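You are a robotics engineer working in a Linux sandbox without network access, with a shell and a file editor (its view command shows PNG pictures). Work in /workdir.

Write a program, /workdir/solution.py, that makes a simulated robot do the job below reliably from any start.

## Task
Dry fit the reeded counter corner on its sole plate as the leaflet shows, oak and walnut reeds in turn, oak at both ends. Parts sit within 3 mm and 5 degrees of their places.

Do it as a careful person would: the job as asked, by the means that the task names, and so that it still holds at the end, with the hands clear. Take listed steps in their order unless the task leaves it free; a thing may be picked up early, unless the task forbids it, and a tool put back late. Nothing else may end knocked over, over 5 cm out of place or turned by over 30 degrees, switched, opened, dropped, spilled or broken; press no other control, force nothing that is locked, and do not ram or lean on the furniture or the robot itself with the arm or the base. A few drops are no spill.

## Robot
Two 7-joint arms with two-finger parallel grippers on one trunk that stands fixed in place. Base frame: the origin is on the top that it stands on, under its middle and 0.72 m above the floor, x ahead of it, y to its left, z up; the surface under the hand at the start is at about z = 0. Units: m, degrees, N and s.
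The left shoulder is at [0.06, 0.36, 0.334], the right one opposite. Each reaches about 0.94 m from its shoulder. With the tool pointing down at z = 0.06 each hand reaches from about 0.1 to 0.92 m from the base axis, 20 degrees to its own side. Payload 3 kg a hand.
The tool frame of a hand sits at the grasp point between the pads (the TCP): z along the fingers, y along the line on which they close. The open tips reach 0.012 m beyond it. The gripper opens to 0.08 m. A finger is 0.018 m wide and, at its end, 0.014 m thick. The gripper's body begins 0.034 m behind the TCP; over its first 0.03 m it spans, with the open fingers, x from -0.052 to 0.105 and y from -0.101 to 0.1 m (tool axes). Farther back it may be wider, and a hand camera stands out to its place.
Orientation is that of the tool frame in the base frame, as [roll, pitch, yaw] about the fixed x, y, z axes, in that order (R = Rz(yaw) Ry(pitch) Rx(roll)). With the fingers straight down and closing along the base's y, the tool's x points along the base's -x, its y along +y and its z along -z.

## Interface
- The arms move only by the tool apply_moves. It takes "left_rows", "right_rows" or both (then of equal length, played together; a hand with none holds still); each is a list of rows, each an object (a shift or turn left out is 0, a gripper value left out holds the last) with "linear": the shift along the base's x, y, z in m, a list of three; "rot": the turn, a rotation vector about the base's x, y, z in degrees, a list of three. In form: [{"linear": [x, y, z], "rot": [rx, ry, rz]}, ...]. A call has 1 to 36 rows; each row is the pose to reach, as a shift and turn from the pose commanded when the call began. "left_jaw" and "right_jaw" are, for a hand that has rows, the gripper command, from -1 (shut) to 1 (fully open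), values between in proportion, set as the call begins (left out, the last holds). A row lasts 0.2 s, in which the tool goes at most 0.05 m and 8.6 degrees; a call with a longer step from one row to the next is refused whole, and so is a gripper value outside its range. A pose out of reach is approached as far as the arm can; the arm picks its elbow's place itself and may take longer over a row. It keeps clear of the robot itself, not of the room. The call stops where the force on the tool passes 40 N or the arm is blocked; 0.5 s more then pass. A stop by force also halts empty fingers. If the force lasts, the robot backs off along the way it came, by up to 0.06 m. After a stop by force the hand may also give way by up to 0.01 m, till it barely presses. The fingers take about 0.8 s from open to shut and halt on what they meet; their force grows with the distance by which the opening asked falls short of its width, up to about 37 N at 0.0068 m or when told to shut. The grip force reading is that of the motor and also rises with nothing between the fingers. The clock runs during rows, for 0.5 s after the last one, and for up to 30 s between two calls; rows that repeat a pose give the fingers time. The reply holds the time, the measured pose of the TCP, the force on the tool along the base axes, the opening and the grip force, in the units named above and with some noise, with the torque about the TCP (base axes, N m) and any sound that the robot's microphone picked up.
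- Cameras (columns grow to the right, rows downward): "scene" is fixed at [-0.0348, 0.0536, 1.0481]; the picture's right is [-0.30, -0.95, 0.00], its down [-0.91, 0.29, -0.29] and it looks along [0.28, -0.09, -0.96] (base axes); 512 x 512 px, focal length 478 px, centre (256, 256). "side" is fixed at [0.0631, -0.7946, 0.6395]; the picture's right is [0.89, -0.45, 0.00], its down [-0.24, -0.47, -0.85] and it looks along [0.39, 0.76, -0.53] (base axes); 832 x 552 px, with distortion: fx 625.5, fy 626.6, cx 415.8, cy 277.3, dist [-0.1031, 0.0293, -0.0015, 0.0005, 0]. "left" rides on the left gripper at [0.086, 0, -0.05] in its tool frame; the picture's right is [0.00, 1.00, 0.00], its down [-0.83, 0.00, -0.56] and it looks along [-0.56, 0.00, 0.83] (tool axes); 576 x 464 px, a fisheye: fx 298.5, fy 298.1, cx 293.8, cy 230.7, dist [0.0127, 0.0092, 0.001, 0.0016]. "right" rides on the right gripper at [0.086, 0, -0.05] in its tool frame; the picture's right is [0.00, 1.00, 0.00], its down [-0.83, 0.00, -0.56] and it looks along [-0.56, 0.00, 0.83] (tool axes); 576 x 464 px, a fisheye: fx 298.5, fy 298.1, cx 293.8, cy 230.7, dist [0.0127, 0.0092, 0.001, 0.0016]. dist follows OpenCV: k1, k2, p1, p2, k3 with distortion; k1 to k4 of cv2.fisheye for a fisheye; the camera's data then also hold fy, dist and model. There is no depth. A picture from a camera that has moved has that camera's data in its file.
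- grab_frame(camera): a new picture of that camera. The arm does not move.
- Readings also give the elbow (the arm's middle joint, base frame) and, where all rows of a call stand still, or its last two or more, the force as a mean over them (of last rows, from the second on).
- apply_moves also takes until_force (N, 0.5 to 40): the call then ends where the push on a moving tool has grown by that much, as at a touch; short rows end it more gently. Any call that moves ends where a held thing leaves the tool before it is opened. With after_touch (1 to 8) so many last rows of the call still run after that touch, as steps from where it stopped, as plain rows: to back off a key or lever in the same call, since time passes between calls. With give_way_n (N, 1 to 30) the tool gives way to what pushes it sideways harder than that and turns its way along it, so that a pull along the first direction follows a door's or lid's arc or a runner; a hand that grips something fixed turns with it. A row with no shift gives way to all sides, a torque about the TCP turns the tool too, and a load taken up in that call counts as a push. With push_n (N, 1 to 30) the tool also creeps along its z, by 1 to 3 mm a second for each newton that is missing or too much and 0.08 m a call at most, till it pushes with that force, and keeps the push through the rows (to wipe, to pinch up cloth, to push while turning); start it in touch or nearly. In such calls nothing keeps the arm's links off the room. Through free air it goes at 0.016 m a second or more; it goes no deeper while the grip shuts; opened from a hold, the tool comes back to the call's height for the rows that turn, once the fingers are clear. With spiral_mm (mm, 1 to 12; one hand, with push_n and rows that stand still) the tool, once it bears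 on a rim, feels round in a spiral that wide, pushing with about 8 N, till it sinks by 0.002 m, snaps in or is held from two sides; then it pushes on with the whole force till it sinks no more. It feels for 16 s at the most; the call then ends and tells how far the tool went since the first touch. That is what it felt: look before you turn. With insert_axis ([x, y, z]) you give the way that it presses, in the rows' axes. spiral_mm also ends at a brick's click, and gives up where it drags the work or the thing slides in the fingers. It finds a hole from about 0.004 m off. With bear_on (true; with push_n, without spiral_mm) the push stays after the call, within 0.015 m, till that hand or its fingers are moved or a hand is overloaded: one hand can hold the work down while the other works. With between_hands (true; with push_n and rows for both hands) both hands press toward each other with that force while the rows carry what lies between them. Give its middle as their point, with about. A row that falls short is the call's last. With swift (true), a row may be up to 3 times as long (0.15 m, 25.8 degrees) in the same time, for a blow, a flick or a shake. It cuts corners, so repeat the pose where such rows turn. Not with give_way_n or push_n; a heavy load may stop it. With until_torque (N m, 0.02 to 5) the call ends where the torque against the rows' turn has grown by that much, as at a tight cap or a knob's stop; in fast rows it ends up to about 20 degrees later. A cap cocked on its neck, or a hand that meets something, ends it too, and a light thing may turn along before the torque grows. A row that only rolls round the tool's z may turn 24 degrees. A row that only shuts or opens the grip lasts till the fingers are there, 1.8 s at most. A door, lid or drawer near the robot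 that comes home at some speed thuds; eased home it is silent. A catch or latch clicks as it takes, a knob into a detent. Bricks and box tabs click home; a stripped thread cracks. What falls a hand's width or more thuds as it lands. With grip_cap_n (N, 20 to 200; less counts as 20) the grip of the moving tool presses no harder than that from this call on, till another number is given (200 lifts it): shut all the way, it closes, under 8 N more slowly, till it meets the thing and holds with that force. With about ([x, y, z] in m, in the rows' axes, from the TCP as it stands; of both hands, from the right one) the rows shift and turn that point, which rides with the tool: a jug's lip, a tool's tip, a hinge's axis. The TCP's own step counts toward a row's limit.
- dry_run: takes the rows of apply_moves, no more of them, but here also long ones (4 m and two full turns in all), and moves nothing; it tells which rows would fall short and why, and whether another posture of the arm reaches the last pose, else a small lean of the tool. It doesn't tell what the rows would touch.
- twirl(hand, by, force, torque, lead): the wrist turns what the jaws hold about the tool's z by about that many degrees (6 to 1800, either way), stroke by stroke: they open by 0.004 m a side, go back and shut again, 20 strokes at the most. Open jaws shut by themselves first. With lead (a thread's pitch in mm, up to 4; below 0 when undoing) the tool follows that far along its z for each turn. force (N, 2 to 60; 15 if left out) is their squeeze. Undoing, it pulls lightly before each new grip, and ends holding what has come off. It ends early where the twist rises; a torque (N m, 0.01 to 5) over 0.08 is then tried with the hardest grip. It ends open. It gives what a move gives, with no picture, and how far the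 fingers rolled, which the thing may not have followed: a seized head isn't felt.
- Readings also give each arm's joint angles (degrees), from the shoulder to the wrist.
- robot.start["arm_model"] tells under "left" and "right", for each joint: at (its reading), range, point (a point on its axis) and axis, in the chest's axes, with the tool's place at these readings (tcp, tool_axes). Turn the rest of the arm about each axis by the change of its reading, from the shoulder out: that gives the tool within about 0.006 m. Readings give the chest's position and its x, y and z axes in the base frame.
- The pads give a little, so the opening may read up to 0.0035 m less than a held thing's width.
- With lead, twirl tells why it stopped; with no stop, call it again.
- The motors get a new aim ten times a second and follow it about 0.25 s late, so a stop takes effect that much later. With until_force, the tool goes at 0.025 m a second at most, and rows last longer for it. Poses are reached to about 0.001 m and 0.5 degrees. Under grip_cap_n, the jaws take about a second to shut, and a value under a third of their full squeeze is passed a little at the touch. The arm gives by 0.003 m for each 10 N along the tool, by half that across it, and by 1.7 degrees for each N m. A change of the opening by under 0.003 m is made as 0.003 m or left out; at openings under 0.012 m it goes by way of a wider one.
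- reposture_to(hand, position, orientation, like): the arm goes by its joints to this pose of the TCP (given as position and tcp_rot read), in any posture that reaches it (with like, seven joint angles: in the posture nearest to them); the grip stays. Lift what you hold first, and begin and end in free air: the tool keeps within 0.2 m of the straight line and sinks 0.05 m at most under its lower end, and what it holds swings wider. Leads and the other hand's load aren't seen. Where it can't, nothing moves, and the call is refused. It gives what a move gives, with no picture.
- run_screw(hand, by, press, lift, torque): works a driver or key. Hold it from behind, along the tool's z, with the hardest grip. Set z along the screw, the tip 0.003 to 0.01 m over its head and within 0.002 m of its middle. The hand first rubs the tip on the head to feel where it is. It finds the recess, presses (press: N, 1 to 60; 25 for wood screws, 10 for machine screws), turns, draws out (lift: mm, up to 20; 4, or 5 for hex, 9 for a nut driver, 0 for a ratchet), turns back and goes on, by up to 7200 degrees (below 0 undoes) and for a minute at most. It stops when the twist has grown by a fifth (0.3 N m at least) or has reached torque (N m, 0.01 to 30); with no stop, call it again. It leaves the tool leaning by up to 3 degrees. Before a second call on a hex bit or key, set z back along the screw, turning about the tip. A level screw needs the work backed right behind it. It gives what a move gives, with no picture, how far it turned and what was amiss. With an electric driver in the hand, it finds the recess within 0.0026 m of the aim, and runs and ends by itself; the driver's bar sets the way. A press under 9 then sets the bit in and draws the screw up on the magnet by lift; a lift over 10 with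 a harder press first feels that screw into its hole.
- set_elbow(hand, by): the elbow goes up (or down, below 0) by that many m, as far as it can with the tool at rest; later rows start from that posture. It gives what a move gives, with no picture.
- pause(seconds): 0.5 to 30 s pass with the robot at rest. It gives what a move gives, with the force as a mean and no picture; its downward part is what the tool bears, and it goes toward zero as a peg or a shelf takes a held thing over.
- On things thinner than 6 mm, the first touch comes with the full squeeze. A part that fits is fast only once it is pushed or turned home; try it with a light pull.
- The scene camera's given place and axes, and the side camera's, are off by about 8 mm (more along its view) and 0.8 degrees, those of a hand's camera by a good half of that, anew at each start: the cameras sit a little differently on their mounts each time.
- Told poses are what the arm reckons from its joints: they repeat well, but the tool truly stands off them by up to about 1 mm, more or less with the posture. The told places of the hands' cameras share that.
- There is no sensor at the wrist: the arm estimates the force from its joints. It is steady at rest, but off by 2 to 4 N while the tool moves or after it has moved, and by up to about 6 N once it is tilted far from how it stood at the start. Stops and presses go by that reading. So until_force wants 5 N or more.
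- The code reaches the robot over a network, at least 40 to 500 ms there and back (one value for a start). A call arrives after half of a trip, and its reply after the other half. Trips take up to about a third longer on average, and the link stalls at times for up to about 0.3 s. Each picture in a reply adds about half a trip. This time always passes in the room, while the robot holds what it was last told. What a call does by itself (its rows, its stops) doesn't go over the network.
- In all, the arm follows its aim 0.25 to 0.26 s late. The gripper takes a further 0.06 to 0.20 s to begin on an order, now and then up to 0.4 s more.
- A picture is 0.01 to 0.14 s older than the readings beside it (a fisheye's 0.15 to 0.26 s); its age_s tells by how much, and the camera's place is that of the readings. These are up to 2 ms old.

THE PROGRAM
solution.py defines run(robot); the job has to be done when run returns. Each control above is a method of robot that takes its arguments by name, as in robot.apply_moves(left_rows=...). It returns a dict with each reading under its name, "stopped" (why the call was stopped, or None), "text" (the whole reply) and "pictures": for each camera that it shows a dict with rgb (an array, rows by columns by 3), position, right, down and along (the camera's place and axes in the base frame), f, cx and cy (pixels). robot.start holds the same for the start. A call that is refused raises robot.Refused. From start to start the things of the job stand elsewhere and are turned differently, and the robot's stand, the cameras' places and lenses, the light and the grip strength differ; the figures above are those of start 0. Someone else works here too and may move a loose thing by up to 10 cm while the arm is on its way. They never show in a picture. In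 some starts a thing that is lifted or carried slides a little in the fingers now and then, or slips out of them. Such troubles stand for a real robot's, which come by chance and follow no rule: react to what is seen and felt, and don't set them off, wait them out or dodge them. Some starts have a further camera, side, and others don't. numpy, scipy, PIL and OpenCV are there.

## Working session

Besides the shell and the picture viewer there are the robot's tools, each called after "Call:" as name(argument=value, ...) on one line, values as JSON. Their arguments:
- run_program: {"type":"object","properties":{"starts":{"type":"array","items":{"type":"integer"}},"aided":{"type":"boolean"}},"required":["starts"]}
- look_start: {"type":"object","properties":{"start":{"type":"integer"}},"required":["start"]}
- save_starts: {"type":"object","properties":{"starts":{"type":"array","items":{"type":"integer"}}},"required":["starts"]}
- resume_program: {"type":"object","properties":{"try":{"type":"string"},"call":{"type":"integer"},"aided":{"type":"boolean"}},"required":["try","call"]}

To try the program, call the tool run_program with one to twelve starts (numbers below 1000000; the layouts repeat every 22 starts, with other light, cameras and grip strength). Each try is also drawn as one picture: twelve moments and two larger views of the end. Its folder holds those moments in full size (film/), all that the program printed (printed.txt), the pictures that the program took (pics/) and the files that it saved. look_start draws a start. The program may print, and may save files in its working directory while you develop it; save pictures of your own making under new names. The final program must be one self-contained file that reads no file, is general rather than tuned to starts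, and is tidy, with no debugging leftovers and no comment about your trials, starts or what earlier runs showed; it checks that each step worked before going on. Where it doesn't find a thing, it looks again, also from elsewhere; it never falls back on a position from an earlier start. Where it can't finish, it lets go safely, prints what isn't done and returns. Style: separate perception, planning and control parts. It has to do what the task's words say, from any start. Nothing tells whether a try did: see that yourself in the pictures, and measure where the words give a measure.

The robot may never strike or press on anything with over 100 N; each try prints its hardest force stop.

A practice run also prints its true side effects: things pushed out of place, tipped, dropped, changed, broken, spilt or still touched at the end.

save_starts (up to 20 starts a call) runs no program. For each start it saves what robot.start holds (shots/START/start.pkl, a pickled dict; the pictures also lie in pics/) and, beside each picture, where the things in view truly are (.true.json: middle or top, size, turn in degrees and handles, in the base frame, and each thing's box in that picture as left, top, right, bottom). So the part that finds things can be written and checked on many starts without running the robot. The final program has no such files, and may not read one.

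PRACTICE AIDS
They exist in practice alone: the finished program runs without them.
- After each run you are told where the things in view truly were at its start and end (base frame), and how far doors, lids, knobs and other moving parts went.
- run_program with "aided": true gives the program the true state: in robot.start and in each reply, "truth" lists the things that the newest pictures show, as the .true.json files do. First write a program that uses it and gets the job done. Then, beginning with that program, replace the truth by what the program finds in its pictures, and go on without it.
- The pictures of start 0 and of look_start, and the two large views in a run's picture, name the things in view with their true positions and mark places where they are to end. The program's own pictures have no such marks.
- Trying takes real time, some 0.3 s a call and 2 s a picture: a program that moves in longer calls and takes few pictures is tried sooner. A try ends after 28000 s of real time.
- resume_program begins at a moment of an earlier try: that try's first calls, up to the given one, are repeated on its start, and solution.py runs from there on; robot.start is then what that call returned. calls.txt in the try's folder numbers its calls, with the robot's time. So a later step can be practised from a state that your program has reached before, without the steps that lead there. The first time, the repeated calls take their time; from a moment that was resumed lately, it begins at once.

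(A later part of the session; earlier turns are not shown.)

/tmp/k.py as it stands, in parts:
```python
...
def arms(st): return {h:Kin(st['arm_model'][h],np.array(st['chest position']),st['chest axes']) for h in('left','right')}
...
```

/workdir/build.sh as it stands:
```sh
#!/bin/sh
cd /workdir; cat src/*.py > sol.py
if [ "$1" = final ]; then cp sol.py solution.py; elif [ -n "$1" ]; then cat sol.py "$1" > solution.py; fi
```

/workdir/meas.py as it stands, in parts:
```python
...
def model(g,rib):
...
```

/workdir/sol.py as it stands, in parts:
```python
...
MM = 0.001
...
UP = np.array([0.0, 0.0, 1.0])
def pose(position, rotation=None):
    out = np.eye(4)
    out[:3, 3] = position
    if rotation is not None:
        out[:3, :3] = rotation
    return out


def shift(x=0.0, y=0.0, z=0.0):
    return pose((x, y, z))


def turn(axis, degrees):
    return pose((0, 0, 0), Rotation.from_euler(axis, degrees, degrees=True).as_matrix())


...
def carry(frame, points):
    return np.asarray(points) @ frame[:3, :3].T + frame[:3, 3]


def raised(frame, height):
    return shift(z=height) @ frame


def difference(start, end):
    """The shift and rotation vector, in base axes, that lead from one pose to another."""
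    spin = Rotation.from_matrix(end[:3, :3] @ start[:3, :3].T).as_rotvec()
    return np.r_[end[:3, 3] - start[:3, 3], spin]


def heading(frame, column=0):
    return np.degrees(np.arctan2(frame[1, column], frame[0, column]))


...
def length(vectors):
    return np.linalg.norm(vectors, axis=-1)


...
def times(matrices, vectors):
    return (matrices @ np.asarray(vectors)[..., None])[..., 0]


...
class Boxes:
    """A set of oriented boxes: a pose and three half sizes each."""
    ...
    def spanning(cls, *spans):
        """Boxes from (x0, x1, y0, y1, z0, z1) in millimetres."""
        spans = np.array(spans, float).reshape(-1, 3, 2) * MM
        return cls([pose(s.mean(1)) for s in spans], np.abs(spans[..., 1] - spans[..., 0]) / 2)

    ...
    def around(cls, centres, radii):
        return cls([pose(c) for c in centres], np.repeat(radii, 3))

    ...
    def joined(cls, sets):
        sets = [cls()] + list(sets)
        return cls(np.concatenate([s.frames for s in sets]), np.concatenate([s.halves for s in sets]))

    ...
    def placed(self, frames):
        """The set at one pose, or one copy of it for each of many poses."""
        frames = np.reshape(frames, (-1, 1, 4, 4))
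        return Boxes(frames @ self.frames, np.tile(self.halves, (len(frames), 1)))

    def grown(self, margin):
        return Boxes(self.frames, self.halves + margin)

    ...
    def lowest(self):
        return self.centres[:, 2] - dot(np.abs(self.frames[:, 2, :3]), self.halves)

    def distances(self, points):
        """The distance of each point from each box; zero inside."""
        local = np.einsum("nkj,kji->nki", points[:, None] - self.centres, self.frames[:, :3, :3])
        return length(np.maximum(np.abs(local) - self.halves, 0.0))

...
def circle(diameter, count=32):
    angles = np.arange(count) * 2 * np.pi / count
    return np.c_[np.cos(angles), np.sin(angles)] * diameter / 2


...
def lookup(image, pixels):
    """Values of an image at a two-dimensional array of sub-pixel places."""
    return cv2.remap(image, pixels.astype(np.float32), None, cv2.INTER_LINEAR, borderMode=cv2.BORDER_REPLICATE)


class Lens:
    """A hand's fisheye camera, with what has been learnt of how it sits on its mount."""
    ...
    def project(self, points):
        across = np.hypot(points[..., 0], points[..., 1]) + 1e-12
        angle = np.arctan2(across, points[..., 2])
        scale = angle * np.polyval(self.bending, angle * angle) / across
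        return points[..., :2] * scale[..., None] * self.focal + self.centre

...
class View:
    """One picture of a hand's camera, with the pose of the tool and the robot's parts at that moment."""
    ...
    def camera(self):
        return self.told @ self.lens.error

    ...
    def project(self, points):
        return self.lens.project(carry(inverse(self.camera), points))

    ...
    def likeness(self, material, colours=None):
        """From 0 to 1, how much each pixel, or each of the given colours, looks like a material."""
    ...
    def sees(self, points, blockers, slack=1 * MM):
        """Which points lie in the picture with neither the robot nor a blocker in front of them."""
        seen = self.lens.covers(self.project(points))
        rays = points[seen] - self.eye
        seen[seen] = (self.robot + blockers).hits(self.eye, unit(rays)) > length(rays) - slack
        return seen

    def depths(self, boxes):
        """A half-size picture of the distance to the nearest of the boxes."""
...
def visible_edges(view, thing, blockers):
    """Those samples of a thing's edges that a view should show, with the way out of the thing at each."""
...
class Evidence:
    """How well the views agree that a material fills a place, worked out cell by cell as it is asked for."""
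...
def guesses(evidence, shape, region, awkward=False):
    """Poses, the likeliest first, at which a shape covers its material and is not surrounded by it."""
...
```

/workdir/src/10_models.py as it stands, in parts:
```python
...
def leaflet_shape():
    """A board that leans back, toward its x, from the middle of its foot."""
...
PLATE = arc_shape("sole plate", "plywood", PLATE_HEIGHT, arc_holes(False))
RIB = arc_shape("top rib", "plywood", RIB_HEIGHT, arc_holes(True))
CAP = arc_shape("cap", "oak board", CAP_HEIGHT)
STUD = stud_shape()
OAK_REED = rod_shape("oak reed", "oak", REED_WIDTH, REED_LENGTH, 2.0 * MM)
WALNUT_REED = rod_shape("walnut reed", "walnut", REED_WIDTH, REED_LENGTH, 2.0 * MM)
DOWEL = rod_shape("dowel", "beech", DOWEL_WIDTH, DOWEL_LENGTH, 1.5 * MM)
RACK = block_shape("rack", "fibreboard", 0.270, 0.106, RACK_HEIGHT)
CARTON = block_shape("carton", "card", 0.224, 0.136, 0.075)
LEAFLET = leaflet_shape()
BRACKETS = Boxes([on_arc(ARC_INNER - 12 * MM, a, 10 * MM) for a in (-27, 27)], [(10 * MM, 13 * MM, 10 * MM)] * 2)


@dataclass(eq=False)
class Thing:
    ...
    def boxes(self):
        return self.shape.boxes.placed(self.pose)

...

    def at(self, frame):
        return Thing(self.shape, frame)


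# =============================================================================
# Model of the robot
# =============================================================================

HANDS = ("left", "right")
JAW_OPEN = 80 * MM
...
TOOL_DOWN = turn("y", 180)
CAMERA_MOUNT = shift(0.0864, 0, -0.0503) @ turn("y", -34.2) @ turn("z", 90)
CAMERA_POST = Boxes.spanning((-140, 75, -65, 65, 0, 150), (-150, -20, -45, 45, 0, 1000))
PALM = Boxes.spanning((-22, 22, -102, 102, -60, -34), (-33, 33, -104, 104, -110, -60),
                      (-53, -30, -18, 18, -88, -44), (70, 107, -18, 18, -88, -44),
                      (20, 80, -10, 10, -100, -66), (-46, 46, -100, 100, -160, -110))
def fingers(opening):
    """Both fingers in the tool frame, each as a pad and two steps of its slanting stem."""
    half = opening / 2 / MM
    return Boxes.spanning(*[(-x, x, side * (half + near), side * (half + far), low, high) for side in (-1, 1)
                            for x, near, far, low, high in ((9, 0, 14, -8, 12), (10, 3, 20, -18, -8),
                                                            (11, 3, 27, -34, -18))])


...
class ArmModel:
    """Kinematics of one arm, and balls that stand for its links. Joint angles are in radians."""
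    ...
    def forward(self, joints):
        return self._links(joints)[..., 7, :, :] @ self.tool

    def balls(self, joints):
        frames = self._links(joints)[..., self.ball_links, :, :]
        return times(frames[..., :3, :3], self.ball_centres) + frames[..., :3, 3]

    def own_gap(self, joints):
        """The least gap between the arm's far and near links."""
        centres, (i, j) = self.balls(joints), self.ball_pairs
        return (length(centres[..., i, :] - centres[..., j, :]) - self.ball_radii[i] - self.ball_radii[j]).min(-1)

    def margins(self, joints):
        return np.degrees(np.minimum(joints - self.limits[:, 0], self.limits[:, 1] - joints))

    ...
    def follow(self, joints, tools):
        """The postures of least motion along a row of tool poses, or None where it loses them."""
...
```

```bash
cd /workdir && python3 - <<'E'
p='src/10_models.py'; s=open(p).read()
s=s.replace('''LEAFLET = leaflet_shape()
''','''LEAFLET = leaflet_shape()
ARCS, REEDS = (PLATE, RIB, CAP), (OAK_REED, WALNUT_REED)
BARS = (STUD, DOWEL) + REEDS
''')
s=s.replace('''    def at(self, frame):
        return Thing(self.shape, frame)
''','''    def at(self, frame):
        return Thing(self.shape, frame)


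def boxes_of(things):
    return Boxes.joined(thing.boxes for thing in things)
''')
open(p,'w').write(s)
E
cat >> src/30_search.py <<'E'
def telling_views(views, thing, blockers, count=6):
    """The views that show a thing best: near and little hidden."""
    skin = carry(thing.pose, thing.shape.skin)
    worth = np.array([view.sees(skin, blockers).mean() ** 2 / length(thing.middle - view.eye) for view in views])
    return [views[k] for k in np.argsort(-worth)[:count] if worth[k] > 0.15 * worth.max()]


def colour_match(views, thing, blockers):
    """How much the visible skin of a thing looks like its material."""
    skin = carry(thing.pose, thing.shape.skin)
    likes = [view.likeness(thing.shape.material, lookup(view.image, view.project(skin)[None]))[0][view.sees(skin, blockers)]
             for view in views]
    likes = np.concatenate([np.zeros(1)] + likes)
    return likes.sum() / max(len(likes) - 1, 1)


class Search:
    """Finds things in a set of views; what is known already is taken to hide and to explain what lies there."""

    def __init__(self, views, known):
        self.views, self.known = views, list(known)
        self.depths = {view: view.depths(view.robot + boxes_of(known)) for view in views}

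    def accept(self, thing):
        self.known.append(thing)
        for view, depth in self.depths.items():
            np.minimum(depth, view.depths(thing.boxes), out=depth)

    def candidates(self, shape, region, awkward=False, count=12):
        """Things of a shape that might be there, no two of them alike."""
        chosen = []
        for score, frame in guesses(Evidence(self.depths, shape.material), shape, region, awkward):
            thing = Thing(shape, frame)
            near = [other for other in chosen if length(other.middle - thing.middle) < max(shape.size[0], 15 * MM)]
            if len(near) < (1 if shape.round and not awkward else 3) and not any(alike(thing, other) for other in near):
                chosen.append(thing)
            if len(chosen) == count:
                break
        return chosen


def alike(one, other):
    """Whether two poses of a shape fill much the same room."""
    corners, others = one.shape.skin, carry(other.pose, other.shape.skin)
    return length(carry(one.pose, corners)[:, None] - others).min(1).max() < 6 * MM


E
cat > src/40_motion.py <<'E'
# =============================================================================
# Planning: motions of an arm
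# =============================================================================

TRAVEL_HEIGHT = 0.15


def posture_cost(model, postures, present):
    """Low for postures that are far from the joints' ends, little twisted and near the present one."""
    cramp = (np.clip(25 - model.margins(postures), 0, None) ** 2).sum(-1) / 300
    return cramp + 0.5 * (postures[..., [2, 4]] ** 2).sum(-1) + 0.04 * ((postures - present) ** 2).sum(-1)


@dataclass
class Reach:
    """A posture from which the tool can go straight down by `rise`."""
    joints: np.ndarray
    rise: float
    cost: float


class Space:
    """The room that one arm has to move in, given the obstacles and where the other arm is."""

    def __init__(self, model, present, obstacles, other_centres, other_radii, barred=()):
        self.model, self.present, self.obstacles, self.barred = model, present, obstacles, barred
        self.other_centres, self.other_radii = other_centres, other_radii

    def _ball_gaps(self, centres, radii):
        """The gaps of balls from the room and from the other arm."""
        points = centres.reshape(-1, 3)
        close = self.obstacles[self.obstacles.distances(points[::7]).min(0) < 0.25]
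        room = np.minimum(close.distances(points).min(1, initial=1.0), points[:, 2])
        arm = (length(points[:, None] - self.other_centres) - self.other_radii).min(1)
        return room.reshape(centres.shape[:-1]) - radii, arm.reshape(centres.shape[:-1]) - radii

    def link_gap(self, joints):
        """Above zero where the links are safely clear; the hand is only checked against the robot."""
        links = self.model.ball_links
        room, arm = self._ball_gaps(self.model.balls(joints)[:, links > 1], self.model.ball_radii[links > 1])
        room = room[:, links[links > 1] < 7]
        return np.min([room.min(1) - 10 * MM, arm.min(1) - 30 * MM, self.model.own_gap(joints)], 0)

    def travel_gap(self, joints, load):
        """Above zero where the arm, the hand and its load (a thing in the tool's frame) may swing freely."""
        links, tools = self.model.ball_links, self.model.forward(joints)
        centres, radii = self.model.balls(joints)[:, links > 1], self.model.ball_radii[links > 1]
        carried = PALM + fingers(JAW_OPEN)
        if load:
            core = carry(load.pose, load.shape.skin)
            centres = np.concatenate([centres, times(tools[:, None, :3, :3], core) + tools[:, None, :3, 3]], 1)
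            radii = np.r_[radii, np.full(len(core), load.shape.size[0] / 2)]
            carried = carried + load.boxes
        room, arm = self._ball_gaps(centres, radii)
        height = carried.placed(tools).lowest().reshape(len(joints), -1).min(1)
        return np.min([room.min(1) - 15 * MM, arm.min(1) - 35 * MM, self.model.own_gap(joints),
                       height - TRAVEL_HEIGHT + 20 * MM], 0)

    def _ranked(self, tool):
        postures = self.model.postures(tool)
        postures = postures[self.model.margins(postures).min(1) > 3]
        postures = postures[self.model.own_gap(postures) > 0]
        costs = posture_cost(self.model, postures, self.present)
        order = np.argsort(costs)
        return postures[order], costs[order]

    def _open(self, joints):
        return all(np.abs(joints - barred).max() > 0.2 for barred in self.barred)

    def stand(self, tool, load=None):
        """The best posture for a tool pose in free air, or None."""
        postures, costs = self._ranked(tool)
        for first in range(0, len(postures), 24):
            some = postures[first:first + 24]
            for k in np.flatnonzero(self.travel_gap(some, load) > 0):
                if self._open(some[k]):
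                    return Reach(some[k], 0.0, costs[first + k])
        return None

    def descent(self, tool, rise):
        """The best way to come down on a tool pose from `rise` above it, or None."""
        postures, costs = self._ranked(tool)
        tried = []
        for first in range(0, len(postures), 24):
            some = postures[first:first + 24]
            for k in np.flatnonzero(self.link_gap(some) > 0):
                if len(tried) > 5 or any(np.abs(some[k] - other).max() < 0.25 for other in tried):
                    continue
                tried.append(some[k])
                track = self.model.follow(some[k], [raised(tool, h) for h in np.linspace(0, rise, 4)[1:]])
                if (track is not None and self.model.margins(track).min() > 3 and self._open(track[-1])
                        and self.link_gap(track).min() > 0):
                    return Reach(track[-1], rise, max(costs[first + k], posture_cost(self.model, track[-1], self.present)))
        return None

    def route(self, goal, load, rng, direct=True):
        """Postures through which the arm can swing to the goal in straight lines of its joints, or None."""
        start = self.present
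        least = min(0.0, self.travel_gap(np.array([start, goal]), load).min() - 4 * MM)

        def free(a, b):
            return self.travel_gap(np.linspace(a, b, 3 + int(np.abs(b - a).max() / 0.07)), load).min() >= least

        def span(*postures):
            return length(np.diff(postures, axis=0)).sum()

        if direct and free(start, goal):
            return self._split(start, goal)
        outward, inward = [], []
        for spread in (0.15, 0.3, 0.5, 0.8, 1.2):
            vias = start + rng.uniform(-0.1, 1.1, (150, 1)) * (goal - start) + rng.normal(0, spread, (150, 7))
            vias = vias[self.model.margins(vias).min(1) > 8]
            vias = vias[self.travel_gap(vias, load) > 10 * MM] if len(vias) else vias
            for via in sorted(vias, key=lambda v: span(start, v, goal))[:25]:
                first, second = free(start, via), free(via, goal)
                if first and second:
                    return self._split(start, via) + self._split(via, goal)
                outward += [via] * int(first)
                inward += [via] * int(second)
            for a, b in sorted(itertools.product(outward, inward), key=lambda ab: span(start, *ab, goal))[:40]:
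                if free(a, b):
                    return self._split(start, a) + self._split(a, b) + self._split(b, goal)
        return None

    def _split(self, start, end):
        """Cut a swing into pieces in which the tool neither bows out nor sags more than the robot allows."""
        places = self.model.forward(np.linspace(start, end, 13))[:, :3, 3]
        bow = length(places - np.linspace(places[0], places[-1], 13)).max()
        if bow < 0.16 and places[:, 2].min() > places[[0, -1], 2].min() - 0.035:
            return [end]
        return self._split(start, (start + end) / 2) + self._split((start + end) / 2, end)


def viewpoint(target, azimuth, distance, slope=26.0):
    """The tool pose at which the camera, facing along an azimuth, sees a target `slope` degrees off the vertical."""
    tool = turn("z", azimuth) @ turn("y", 26.0 - slope) @ TOOL_DOWN
    ray = carry(turn("z", azimuth) @ turn("y", -slope), -UP)
    return pose(target - distance * ray - carry(tool, CAMERA_MOUNT[:3, 3])) @ tool


E
cat > src/60_control.py <<'E'
# =============================================================================
# Control
# =============================================================================

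class Mishap(Exception):
    """A step did not go as planned."""


class Arm:
    """One arm with its gripper and camera. Tool poses are given in the frame that the camera's data use."""

    ROW_TIME = 0.2

    def __init__(self, robot, readings, hand):
        self.robot, self.readings, self.hand = robot, readings, hand
        self.model = ArmModel(robot.start, hand)
        self.lens = None
        self.bias = np.zeros(3)
        self.barred = []

    def _call(self, control, **arguments):
        self.readings.update(control(**arguments))

    def _read(self, name):
        return np.array(self.readings[f"{self.hand}_{name}"])

    @property
    def joints(self):
        return np.radians(self._read("joint angles"))

    @property
    def tool(self):
        rotation = Rotation.from_euler("xyz", self._read("tcp_rot"), degrees=True).as_matrix()
        return pose(self._read("position") + self.bias, rotation)

    @property
    def opening(self):
        return float(self._read("grip_width"))

    @property
    def force(self):
        return self._read("ft_force")

    def links(self, farthest=7):
        """Cubes about the links, for masking them out of pictures."""
        keep = self.model.ball_links <= farthest
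        return Boxes.around(self.model.balls(self.joints)[keep], 0.85 * self.model.ball_radii[keep])

    def swing(self, joints):
        """Go to a posture by the joints. Raises robot.Refused where the robot finds no way."""
        tool = self.model.forward(joints)
        angles = Rotation.from_matrix(tool[:3, :3]).as_euler("xyz", degrees=True)
        self._call(self.robot.reposture_to, hand=self.hand, position=(tool[:3, 3] - self.bias).tolist(),
                   orientation=angles.tolist(), like=np.degrees(joints).tolist())
        if self.readings["stopped"] or length(self.tool[:3, 3] - tool[:3, 3]) > 15 * MM:
            raise Mishap(f"the {self.hand} arm was held up on its way")

    def _rows(self, legs):
        """Rows along straight legs, each given as its end pose and its speed."""
        start = here = self.tool
        rows = []
        for end, speed in legs:
            step = difference(here, end)
            count = max(1, int(np.ceil(max(length(step[:3]) / (speed * self.ROW_TIME), length(step[3:]) / 0.1))))
            for share in np.arange(1, count + 1) / count:
                rotation = Rotation.from_rotvec(share * step[3:]).as_matrix() @ here[:3, :3]
                row = difference(start, pose(here[:3, 3] + share * step[:3], rotation))
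                rows.append({"linear": row[:3].tolist(), "rot": np.degrees(row[3:]).tolist()})
            here = end
        return rows

    def can_glide(self, end):
        text = self.robot.dry_run(**{f"{self.hand}_rows": self._rows([(end, 0.2)])})["text"]
        return "fall short" not in text

    def glide(self, *legs, opening=None, wait=0, **options):
        """Set the jaws, wait so many rows, then move in straight lines. Tells whether the move was stopped."""
        rows = [{"linear": [0.0, 0.0, 0.0]}] * wait + self._rows(legs)
        options[f"{self.hand}_rows"] = rows + rows[-1:] * (len(rows) < 36)
        if opening is not None:
            options[f"{self.hand}_jaw"] = float(np.clip(2 * opening / JAW_OPEN - 1, -1, 1))
        self._call(self.robot.apply_moves, **options)
        return bool(self.readings["stopped"])

    def reach(self, *legs, **options):
        """Glide, and insist on getting there."""
        stopped = self.glide(*legs, **options)
        if stopped or length(difference(self.tool, legs[-1][0])[:3]) > 4 * MM:
            raise Mishap(f"the {self.hand} hand did not get where it was sent")

    def set_jaws(self, opening):
        self.glide(opening=opening, wait=2 + int(abs(opening - self.opening) / JAW_OPEN * 5))

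    def look(self, other):
        """Let the arm come to rest and take a picture."""
        self._call(self.robot.pause, seconds=0.5)
        picture = self.robot.grab_frame(camera=self.hand)["pictures"][self.hand]
        self.lens = self.lens or Lens(picture)
        view = View(picture, self.lens, self.opening, self.links(5) + other.links() + CAMERA_POST)
        self.bias = view.tool[:3, 3] - self._read("position")
        return view


class Rig:
    """Both arms. One works at a time while the other rests at its side."""

    def __init__(self, robot, room):
        self.robot, self.room = robot, room
        readings = dict(robot.start)
        self.arms = {hand: Arm(robot, readings, hand) for hand in HANDS}
        self.rests = {hand: self._rest(arm.model) for hand, arm in self.arms.items()}
        self.rng = np.random.default_rng(0)

    @staticmethod
    def _rest(model):
        place = model.shoulder * (1, 1, 0) + (0.2, model.side * 0.23, 0.46)
        postures = model.postures(pose(place) @ turn("z", -30 * model.side) @ TOOL_DOWN)
        return postures[posture_cost(model, postures, postures).argmin()]

    def other(self, arm):
        return self.arms[HANDS[arm.hand == "left"]]

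    def is_resting(self, arm):
        return length(arm.tool[:3, 3] - arm.model.forward(self.rests[arm.hand])[:3, 3]) < 0.02

    def space(self, arm, obstacles, other_resting=True):
        other = self.other(arm)
        joints = self.rests[other.hand] if other_resting else other.joints
        return Space(arm.model, arm.joints, obstacles, other.model.balls(joints), other.model.ball_radii, arm.barred)

    def swing(self, arm, joints, load=None):
        for attempt in range(4):
            space = self.space(arm, self.room.obstacles(), other_resting=False)
            try:
                route = space.route(joints, load, self.rng, direct=attempt == 0)
                if route is None:
                    break
                for posture in route:
                    arm.swing(posture)
                return
            except self.robot.Refused:
                continue
        arm.barred.append(joints)
        raise Mishap(f"the {arm.hand} arm finds no way")

    def rest(self, arm):
        if not self.is_resting(arm):
            self.swing(arm, self.rests[arm.hand])

    def travel(self, arm, joints, load=None):
        self.rest(self.other(arm))
        self.swing(arm, joints, load)

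    def look(self, arm):
        return arm.look(self.other(arm))


E
cat > src/35_room.py <<'E'
# =============================================================================
# Planning: the room
# =============================================================================

UNSEEN = Boxes.spanning((-150, 1000, -900, 900, 0, 130), (450, 1000, -900, 900, 0, 310))


class Room:
    """What stands where, as far as it is known."""

    def __init__(self):
        self.things = []
        self.surveyed = False

    def of(self, shape):
        return [thing for thing in self.things if thing.shape is shape]

    @property
    def plate(self):
        return self.of(PLATE)[0]

    def others(self, *things):
        return [thing for thing in self.things if thing not in things]

    def obstacles(self, *without):
        """Boxes about everything but the given things, with more room about what is known less well."""
        sets = [CAMERA_POST] + [thing.boxes.grown(BERTHS.get(thing.shape, 0.0)) for thing in self.others(*without)]
        if self.of(PLATE):
            sides = Boxes.spanning((-500, 1500, 880, 1000, 0, 1500), (-500, 1500, -1000, -880, 0, 1500))
            sets += [BRACKETS.placed(self.plate.pose), sides.placed(shift(y=self.plate.middle[1]))]
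        if not self.surveyed:
            sets.append(UNSEEN[:1] if self.of(LEAFLET) else UNSEEN)
        return Boxes.joined(sets)


BERTHS = {LEAFLET: 6 * MM, CARTON: 5 * MM, RACK: 2 * MM}


E
cat > hook_collect.py <<'E'

import pickle, time
def run(robot):
    room = Room(); rig = Rig(robot, room); views = []; raw = []
    orig = robot.grab_frame
    t0 = time.time()
    def look(arm, tag):
        v = rig.look(arm); views.append(v)
        raw.append(dict(tag=tag, hand=arm.hand, rgb=v.raw, opening=arm.opening, robot=(v.robot.frames, v.robot.halves), joints={h: a.joints for h, a in rig.arms.items()}))
    init = View.__init__
    def init2(self, picture, *a):
        init(self, picture, *a); self.raw = picture
    View.__init__ = init2
    def save():
        pickle.dump(dict(raw=raw, start={k: v for k, v in robot.start.items() if k != 'pictures'}), open('views.pkl', 'wb'))
    def look_at(arm, target, azimuth, distance, tag):
        for turn_by in (0, 15, -15, 30, -30):
            reach = rig.space(arm, room.obstacles()).stand(viewpoint(np.array(target), azimuth + turn_by, distance))
            if reach:
                try:
                    rig.travel(arm, reach.joints); look(arm, tag)
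                    return
                except Mishap as e:
                    print(e)
        print('no view', arm.hand, target, azimuth)
    for arm in rig.arms.values():
        arm.glide((raised(arm.tool, 0.38 - arm.tool[2, 3]), 0.2))
    for arm in rig.arms.values():
        rig.rest(arm)
    for arm in rig.arms.values():
        s = arm.model.side
        look(arm, 'rest')
        for target, az in (((0.36, s*0.47, 0), -s*100), ((0.42, s*0.47, 0), s*10), ((0.27, s*0.47, 0), s*130), ((0.3, s*0.15, 0), -s*120), ((0.42, s*0.15, 0), -s*10)):
            look_at(arm, target, az, 0.45, 'survey')
    save()
    print('survey', time.time() - t0)
    search = Search(views, [])
    best = None
    for shape in (PLATE,):
        for thing in search.candidates(PLATE, (0.05, 0.7, -0.6, 0.6), count=6):
            print(thing.middle.round(3), round(heading(thing.pose)))
            if best is None and abs(abs(heading(thing.pose)) - 180) < 25 and 0.2 < thing.middle[0] < 0.36 and abs(thing.middle[1]) < 0.26:
                best = thing
    middle = best.middle if best else np.array([0.28, 0, 0])
    for arm in list(rig.arms.values())[::-1]:
        s = arm.model.side
        for az in (-s*90, -s*10, s*70):
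            look_at(arm, middle, az, 0.29, 'plate')
    save()
    print('done', time.time() - t0)
E
./build.sh hook_collect.py && cat > t3.py <<'E'
import pickle,time,numpy as np
from sol import *
np.set_printoptions(suppress=True,linewidth=200,precision=3)
class R: pass
for st in (0,7,10):
    r=R(); r.start=pickle.load(open(f'shots/{st}/start.pkl','rb'))
    room=Room(); rig=Rig(r,room)
    for arm in rig.arms.values():
        s=arm.model.side
        print(arm.hand,np.degrees(rig.rests[arm.hand]).round(), (arm.model.forward(arm.joints)-arm.tool)[:3,3], arm.model.own_gap(arm.joints))
        sp=rig.space(arm,room.obstacles()); sp.present=rig.rests[arm.hand]
        for target, az,d in (((0.36, s*0.47, 0), -s*100,.45), ((0.42, s*0.47, 0), s*10,.45), ((0.27, s*0.47, 0), s*130,.45), ((0.3, s*0.15, 0), -s*120,.45), ((0.42, s*0.15, 0), -s*10,.45),((.28,0,0),-s*90,.29),((.28,0,0),-s*10,.29),((.28,0,0),s*70,.29)):
            t=time.time(); T=viewpoint(np.array(target),az,d); re=sp.stand(T); t1=time.time()
            if re is None: print('  none',T[:3,3]); continue
            ro=sp.route(re.joints,None,rig.rng); sp.present=re.joints
            print('  ',T[:3,3],np.degrees(re.joints).round(),round(re.cost,2),ro and len(ro),'%.2f %.2f'%(t1-t,time.time()-t1),abs(arm.model.forward(re.joints)-T).max().round(4))
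E
python3 t3.py
```

```text
left [-50. -46.   1. 140.   1.  86. -80.] [0.    0.001 0.001] 0.1956813039338859
   [0.379 0.579 0.354] [ -33.  -29.   -2.  145.   -1.   65. -134.] 0.05 1 0.03 0.01 0.0
   [0.311 0.451 0.354] [-29. -56.   8. 160.   7.  75. -16.] 0.63 1 0.02 0.02 0.0
   [0.341 0.385 0.354] [-44. -61.  31. 157.  27.  81.  98.] 0.71 1 0.02 0.02 0.0
   [0.355 0.246 0.354] [ 23. -44.  -2. 155.  -1.  69. -98.] 0.65 1 0.02 0.02 0.0
   [0.311 0.169 0.354] [ 30. -45.   7. 155.   5.  70.  23.] 0.3 1 0.02 0.02 0.0
   [0.28  0.041 0.21 ] [ 56. -16.  -0. 157.  -0.  40. -34.] 0.26 1 0.02 0.01 0.0
   [0.24  0.007 0.21 ] [ 62. -15.   1. 155.   0.  40.  53.] 0.22 1 0.02 0.01 0.0
   [ 0.266 -0.038  0.21 ] [-18. -34.  81. 143.  44.  53. 101.] 1.67 1 0.02 0.01 0.0
right [-50. -46.   1. 140.   1.  86. -80.] [ 0. -0.  0.] 0.2537664889805361
   [ 0.379 -0.579  0.354] [ -33.  -29.   -2.  145.   -1.   65. -134.] 0.05 1 0.02 0.01 0.0
   [ 0.311 -0.451  0.354] [-29. -56.   8. 160.   6.  75. -16.] 0.63 1 0.02 0.01 0.0
   [ 0.341 -0.385  0.354] [-44. -61.  31. 157.  27.  81.  98.] 0.71 1 0.01 0.01 0.0
   [ 0.355 -0.246  0.354] [ 23. -44.  -2. 155.  -1.  69. -98.] 0.65 1 0.01 0.02 0.0
   [ 0.311 -0.169  0.354] [ 30. -45.   7. 155.   5.  70.  23.] 0.3 1 0.02 0.02 0.0
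   [ 0.28  -0.041  0.21 ] [ 56. -16.  -0. 157.  -0.  40. -34.] 0.26 1 0.02 0.01 0.0
   [ 0.24  -0.007  0.21 ] [ 62. -15.   1. 155.   0.  40.  53.] 0.22 1 0.01 0.01 0.0
   [0.266 0.038 0.21 ] [-18. -34.  81. 143.  44.  53. 101.] 1.67 1 0.01 0.01 0.0
left [-50. -46.   1. 140.   1.  86. -80.] [ 0.    -0.001 -0.   ] 0.19489939458548328
   [0.379 0.579 0.354] [ -33.  -29.   -2.  145.   -1.   65. -134.] 0.05 1 0.02 0.01 0.0
   [0.311 0.451 0.354] [-29. -56.   8. 160.   7.  75. -16.] 0.63 1 0.02 0.01 0.0
   [0.341 0.385 0.354] [-44. -61.  31. 157.  27.  81.  98.] 0.71 1 0.02 0.01 0.0
   [0.355 0.246 0.354] [ 23. -44.  -2. 155.  -1.  69. -98.] 0.65 1 0.01 0.01 0.0
   [0.311 0.169 0.354] [ 30. -45.   7. 155.   5.  70.  23.] 0.3 1 0.01 0.02 0.0
   [0.28  0.041 0.21 ] [ 56. -16.  -0. 157.  -0.  40. -34.] 0.26 1 0.02 0.01 0.0
   [0.24  0.007 0.21 ] [ 62. -15.   1. 155.   0.  40.  53.] 0.22 1 0.02 0.01 0.0
   [ 0.266 -0.038  0.21 ] [-18. -34.  81. 143.  44.  53. 101.] 1.67 1 0.02 0.01 0.0
right [-50. -46.   1. 140.   1.  86. -80.] [0. 0. 0.] 0.3819743117402302
   [ 0.379 -0.579  0.354] [ -33.  -29.   -1.  145.   -1.   65. -134.] 0.05 1 0.01 0.01 0.0
   [ 0.311 -0.451  0.354] [-29. -56.   8. 160.   7.  75. -16.] 0.63 1 0.01 0.01 0.0
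   [ 0.341 -0.385  0.354] [-44. -61.  31. 157.  27.  81.  98.] 0.7 1 0.02 0.01 0.0
   [ 0.355 -0.246  0.354] [ 23. -44.  -2. 154.  -1.  69. -98.] 0.65 1 0.02 0.02 0.0
   [ 0.311 -0.169  0.354] [ 30. -45.   7. 155.   5.  70.  23.] 0.29 1 0.02 0.01 0.0
   [ 0.28  -0.041  0.21 ] [ 56. -16.  -0. 157.  -0.  40. -34.] 0.26 1 0.02 0.01 0.0
   [ 0.24  -0.007  0.21 ] [ 62. -15.   1. 155.   0.  40.  53.] 0.22 1 0.02 0.01 0.0
   [0.266 0.038 0.21 ] [-18. -34.  81. 143.  44.  53. 101.] 1.67 1 0.02 0.01 0.0
left [-50. -46.   1. 140.   1.  86. -80.] [ 0. -0.  0.] 0.330020000905747
   [0.379 0.579 0.354] [ -33.  -29.   -2.  145.   -1.   65. -134.] 0.05 1 0.02 0.01 0.0
   [0.311 0.451 0.354] [-29. -56.   8. 160.   7.  75. -16.] 0.63 1 0.02 0.02 0.0
   [0.341 0.385 0.354] [-44. -61.  31. 157.  27.  81.  98.] 0.7 1 0.02 0.02 0.0
   [0.355 0.246 0.354] [ 23. -44.  -2. 154.  -1.  69. -98.] 0.65 1 0.02 0.02 0.0
   [0.311 0.169 0.354] [ 30. -45.   7. 155.   5.  70.  23.] 0.29 1 0.02 0.01 0.0
   [0.28  0.041 0.21 ] [ 56. -16.  -0. 157.  -0.  40. -34.] 0.26 1 0.01 0.01 0.0
   [0.24  0.007 0.21 ] [ 62. -15.   1. 155.   0.  40.  53.] 0.22 1 0.02 0.02 0.0
   [ 0.266 -0.038  0.21 ] [-18. -34.  81. 143.  44.  53. 101.] 1.67 1 0.02 0.01 0.0001
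right [-50. -46.   1. 140.   1.  86. -80.] [-0.  0. -0.] 0.19411564263385372
   [ 0.379 -0.579  0.354] [ -33.  -29.   -2.  145.   -1.   65. -134.] 0.05 1 0.02 0.01 0.0
   [ 0.311 -0.451  0.354] [-29. -56.   8. 160.   7.  75. -16.] 0.63 1 0.02 0.01 0.0
   [ 0.341 -0.385  0.354] [-44. -61.  31. 157.  27.  81.  98.] 0.7 1 0.02 0.01 0.0
   [ 0.355 -0.246  0.354] [ 23. -44.  -2. 154.  -1.  69. -98.] 0.65 1 0.02 0.02 0.0
   [ 0.311 -0.169  0.354] [ 30. -45.   7. 155.   5.  70.  23.] 0.29 1 0.02 0.01 0.0
   [ 0.28  -0.041  0.21 ] [ 56. -16.  -0. 157.  -0.  40. -34.] 0.26 1 0.02 0.01 0.0
   [ 0.24  -0.007  0.21 ] [ 62. -15.   1. 155.   0.  40.  53.] 0.22 1 0.01 0.01 0.0
   [0.266 0.038 0.21 ] [-18. -34.  81. 143.  44.  53. 101.] 1.67 1 0.01 0.01 0.0001
```

Call:
run_program(starts=[0,1,19], aided=true)

```text
start 0: the program ran to its end; ended at 116 s after 60 calls; force stops 0; side effects: none; picture: runs/007_start0/film.png
truly, at the start (base frame, m): curved top rib middle [0.205, 0.225, 0.009], turned -107.0 degrees; curved oak cap middle [0.19, -0.176, 0.011], turned 9.0 degrees; oak reed middle [0.427, 0.347, 0.059], turned -90.0 degrees; walnut reed middle [0.428, 0.293, 0.059], turned -90.0 degrees; oak reed middle [0.428, 0.239, 0.059], turned -90.0 degrees; walnut reed middle [0.483, 0.32, 0.059], turned -90.0 degrees; oak reed middle [0.484, 0.266, 0.059], turned -90.0 degrees; walnut reed middle [0.428, 0.185, 0.059], turned -90.0 degrees; oak reed middle [0.484, 0.212, 0.059], turned -90.0 degrees; walnut reed middle [0.485, 0.158, 0.059], turned -90.0 degrees; oak reed middle [0.429, 0.131, 0.059], turned -90.0 degrees; plywood stud middle [0.51, -0.134, 0.051], turned -85.0 degrees; plywood stud middle [0.52, -0.395, 0.051], turned -24.0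 degrees; plywood stud middle [0.426, -0.026, 0.051], turned 167.0 degrees; plywood stud middle [0.309, -0.127, 0.032], turned -147.0 degrees; beech dowel middle [0.19, -0.055, 0.014], turned 136.0 degrees
truly, at the end (base frame, m): curved top rib middle [0.205, 0.225, 0.009], turned -107.0 degrees; curved oak cap middle [0.19, -0.176, 0.011], turned 9.0 degrees; oak reed middle [0.427, 0.347, 0.059], turned -90.0 degrees; walnut reed middle [0.428, 0.293, 0.059], turned -90.0 degrees; oak reed middle [0.428, 0.239, 0.059], turned -90.0 degrees; walnut reed middle [0.483, 0.32, 0.059], turned -90.0 degrees; oak reed middle [0.484, 0.266, 0.059], turned -90.0 degrees; walnut reed middle [0.428, 0.185, 0.059], turned -90.0 degrees; oak reed middle [0.484, 0.212, 0.059], turned -90.0 degrees; walnut reed middle [0.485, 0.158, 0.059], turned -90.0 degrees; oak reed middle [0.429, 0.131, 0.059], turned -90.0 degrees; plywood stud middle [0.51, -0.134, 0.051], turned -85.0 degrees; plywood stud middle [0.52, -0.395, 0.051], turned -24.0 degrees; plywood stud middle [0.426, -0.026, 0.051], turned 167.0 degrees; plywood stud middle [0.309, -0.127, 0.032], turned -147.0 degrees; beech dowel middle [0.19, -0.055, 0.014], turned 136.0 degrees
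survey 82.48011755943298
[0.277 0.051 0.012] -180
[0.277 0.057 0.012] -180
[0.283 0.057 0.012] -180
[0.199 0.226 0.012] 160
[0.205 0.232 0.012] 160
[0.198 0.232 0.012] 164
done 137.64402151107788

start 1: the program ran to its end; ended at 89 s after 48 calls; force stops 0; side effects: none; picture: runs/007_start1/film.png
truly, at the start (base frame, m): curved top rib middle [0.137, 0.607, 0.009], turned 55.0 degrees; curved oak cap middle [0.192, -0.039, 0.011], turned -85.0 degrees; oak reed middle [0.392, 0.559, 0.059], turned -95.0 degrees; walnut reed middle [0.387, 0.505, 0.059], turned -95.0 degrees; oak reed middle [0.382, 0.451, 0.059], turned -95.0 degrees; walnut reed middle [0.445, 0.526, 0.059], turned -95.0 degrees; oak reed middle [0.44, 0.473, 0.059], turned -95.0 degrees; walnut reed middle [0.377, 0.397, 0.059], turned -95.0 degrees; oak reed middle [0.435, 0.419, 0.059], turned -95.0 degrees; walnut reed middle [0.43, 0.365, 0.059], turned -95.0 degrees; oak reed middle [0.372, 0.343, 0.059], turned -95.0 degrees; plywood stud middle [0.295, 0.038, 0.051], turned -134.0 degrees; plywood stud middle [0.488, 0.195, 0.051], turned -89.0 degrees; plywood stud middle [0.4, -0.253, 0.051], turned 105.0 degrees; plywood stud middle [0.538, -0.063, 0.02], turned 89.0 degrees; beech dowel middle [0.476, -0.221, 0.014], turned -1.0 degrees
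truly, at the end (base frame, m): curved top rib middle [0.137, 0.607, 0.009], turned 55.0 degrees; curved oak cap middle [0.192, -0.039, 0.011], turned -85.0 degrees; oak reed middle [0.392, 0.559, 0.059], turned -95.0 degrees; walnut reed middle [0.387, 0.505, 0.059], turned -95.0 degrees; oak reed middle [0.382, 0.451, 0.059], turned -95.0 degrees; walnut reed middle [0.445, 0.526, 0.059], turned -95.0 degrees; oak reed middle [0.44, 0.473, 0.059], turned -95.0 degrees; walnut reed middle [0.377, 0.397, 0.059], turned -95.0 degrees; oak reed middle [0.435, 0.419, 0.059], turned -95.0 degrees; walnut reed middle [0.43, 0.365, 0.059], turned -95.0 degrees; oak reed middle [0.372, 0.343, 0.059], turned -95.0 degrees; plywood stud middle [0.295, 0.038, 0.051], turned -134.0 degrees; plywood stud middle [0.488, 0.195, 0.051], turned -89.0 degrees; plywood stud middle [0.4, -0.253, 0.051], turned 105.0 degrees; plywood stud middle [0.538, -0.063, 0.02], turned 89.0 degrees; beech dowel middle [0.476, -0.221, 0.014], turned -1.0 degrees
survey 76.638512134552
[0.235 0.201 0.012] -180
[0.235 0.195 0.012] -180
[0.235 0.189 0.012] -180
[0.128 0.579 0.012] -44
[0.127 0.573 0.012] -48
[0.127 0.579 0.012] -48
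no view right [0.23541833 0.20084304 0.012     ] 10.0
no view right [0.23541833 0.20084304 0.012     ] -70.0
no view left [0.23541833 0.20084304 0.012     ] -90.0
no view left [0.23541833 0.20084304 0.012     ] -10.0
done 104.2727222442627

start 19: the program ran to its end; ended at 108 s after 61 calls; force stops 0; side effects: none; picture: runs/007_start19/film.png
truly, at the start (base frame, m): curved top rib middle [0.156, 0.16, 0.009], turned 160.0 degrees; curved oak cap middle [0.209, -0.541, 0.011], turned -169.0 degrees; oak reed middle [0.386, 0.245, 0.059], turned -89.0 degrees; walnut reed middle [0.387, 0.191, 0.059], turned -89.0 degrees; oak reed middle [0.388, 0.137, 0.059], turned -89.0 degrees; walnut reed middle [0.443, 0.219, 0.059], turned -89.0 degrees; oak reed middle [0.444, 0.165, 0.059], turned -89.0 degrees; walnut reed middle [0.389, 0.083, 0.059], turned -89.0 degrees; oak reed middle [0.445, 0.111, 0.059], turned -89.0 degrees; walnut reed middle [0.446, 0.057, 0.059], turned -89.0 degrees; oak reed middle [0.39, 0.029, 0.059], turned -89.0 degrees; plywood stud middle [0.431, -0.034, 0.009], turned -100.0 degrees; plywood stud middle [0.35, -0.315, 0.02], turned 33.0 degrees; plywood stud middle [0.245, -0.288, 0.051], turned 164.0 degrees; plywood stud middle [0.552, -0.629, 0.009], turned 4.0 degrees; beech dowel middle [0.482, -0.086, 0.014], turned 73.0 degrees
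truly, at the end (base frame, m): curved top rib middle [0.156, 0.16, 0.009], turned 160.0 degrees; curved oak cap middle [0.209, -0.541, 0.011], turned -169.0 degrees; oak reed middle [0.386, 0.245, 0.059], turned -89.0 degrees; walnut reed middle [0.387, 0.191, 0.059], turned -89.0 degrees; oak reed middle [0.388, 0.137, 0.059], turned -89.0 degrees; walnut reed middle [0.443, 0.219, 0.059], turned -89.0 degrees; oak reed middle [0.444, 0.165, 0.059], turned -89.0 degrees; walnut reed middle [0.389, 0.083, 0.059], turned -89.0 degrees; oak reed middle [0.445, 0.111, 0.059], turned -89.0 degrees; walnut reed middle [0.446, 0.057, 0.059], turned -89.0 degrees; oak reed middle [0.39, 0.029, 0.059], turned -89.0 degrees; plywood stud middle [0.431, -0.034, 0.009], turned -100.0 degrees; plywood stud middle [0.35, -0.315, 0.02], turned 33.0 degrees; plywood stud middle [0.245, -0.288, 0.051], turned 164.0 degrees; plywood stud middle [0.552, -0.629, 0.009], turned 4.0 degrees; beech dowel middle [0.482, -0.086, 0.014], turned 73.0 degrees
survey 73.96962547302246
[ 0.283 -0.147  0.012] -180
[ 0.283 -0.153  0.012] -180
[ 0.283 -0.141  0.012] -180
[0.156 0.175 0.012] 68
[0.162 0.175 0.012] 68
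[0.162 0.169 0.012] 68
done 129.1936318874359
```

```bash
cd /workdir; ls runs
```

```text
003_start21
004_start21
005_start21
006_start21
007_start0
007_start1
007_start19
```

```bash
cd /workdir && cat > data.py <<'E'
import pickle,time,glob,sys,numpy as np,cv2
from sol import *
import sol
np.set_printoptions(suppress=True,linewidth=200,precision=3)
def load(path):
    d=pickle.load(open(path if path.endswith('.pkl') else f'runs/{path}/views.pkl','rb')); L={}; V=[]
    for e in d['raw']:
        L.setdefault(e['hand'],Lens(e['rgb']))
        v=View(e['rgb'],L[e['hand']],e['opening'],Boxes(*e['robot'])[8:]); v.tag=e['tag']; v.hand=e['hand']; V.append(v)
    return V,d
COL={'stud':(0,255,0),'dowel':(255,0,255),'oak reed':(255,255,0),'walnut reed':(255,0,0)}
def draw(v,things,scale=1,gain=None,hide=True):
    gain=gain or 110/np.median(v.image)
    im=cv2.resize(np.clip(v.image*min(gain,2.5),0,255).astype(np.uint8),None,fx=scale,fy=scale,interpolation=cv2.INTER_CUBIC)
    for t in things:
        for p in v.project(visible_edges(v,t,boxes_of([o for o in things if o is not t and hide]))[1]): cv2.circle(im,tuple(((p+.5)*scale-.5).round().astype(int)),0,COL.get(t.shape.name,(0,255,255)))
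    return im
def sheet(ims,cols,name):
    ims=list(ims); ims+= [np.zeros_like(ims[0])]*(-len(ims)%cols)
    cv2.imwrite('v/'+name,np.vstack([np.hstack(ims[i:i+cols]) for i in range(0,len(ims),cols)])[...,::-1])
E
python3 - <<'E'
from data import *
V,d=load('007_start0')
sheet([draw(v,[])[:400] for v in V[:12]],3,'a.png')
E
```

```text
(no output)
```

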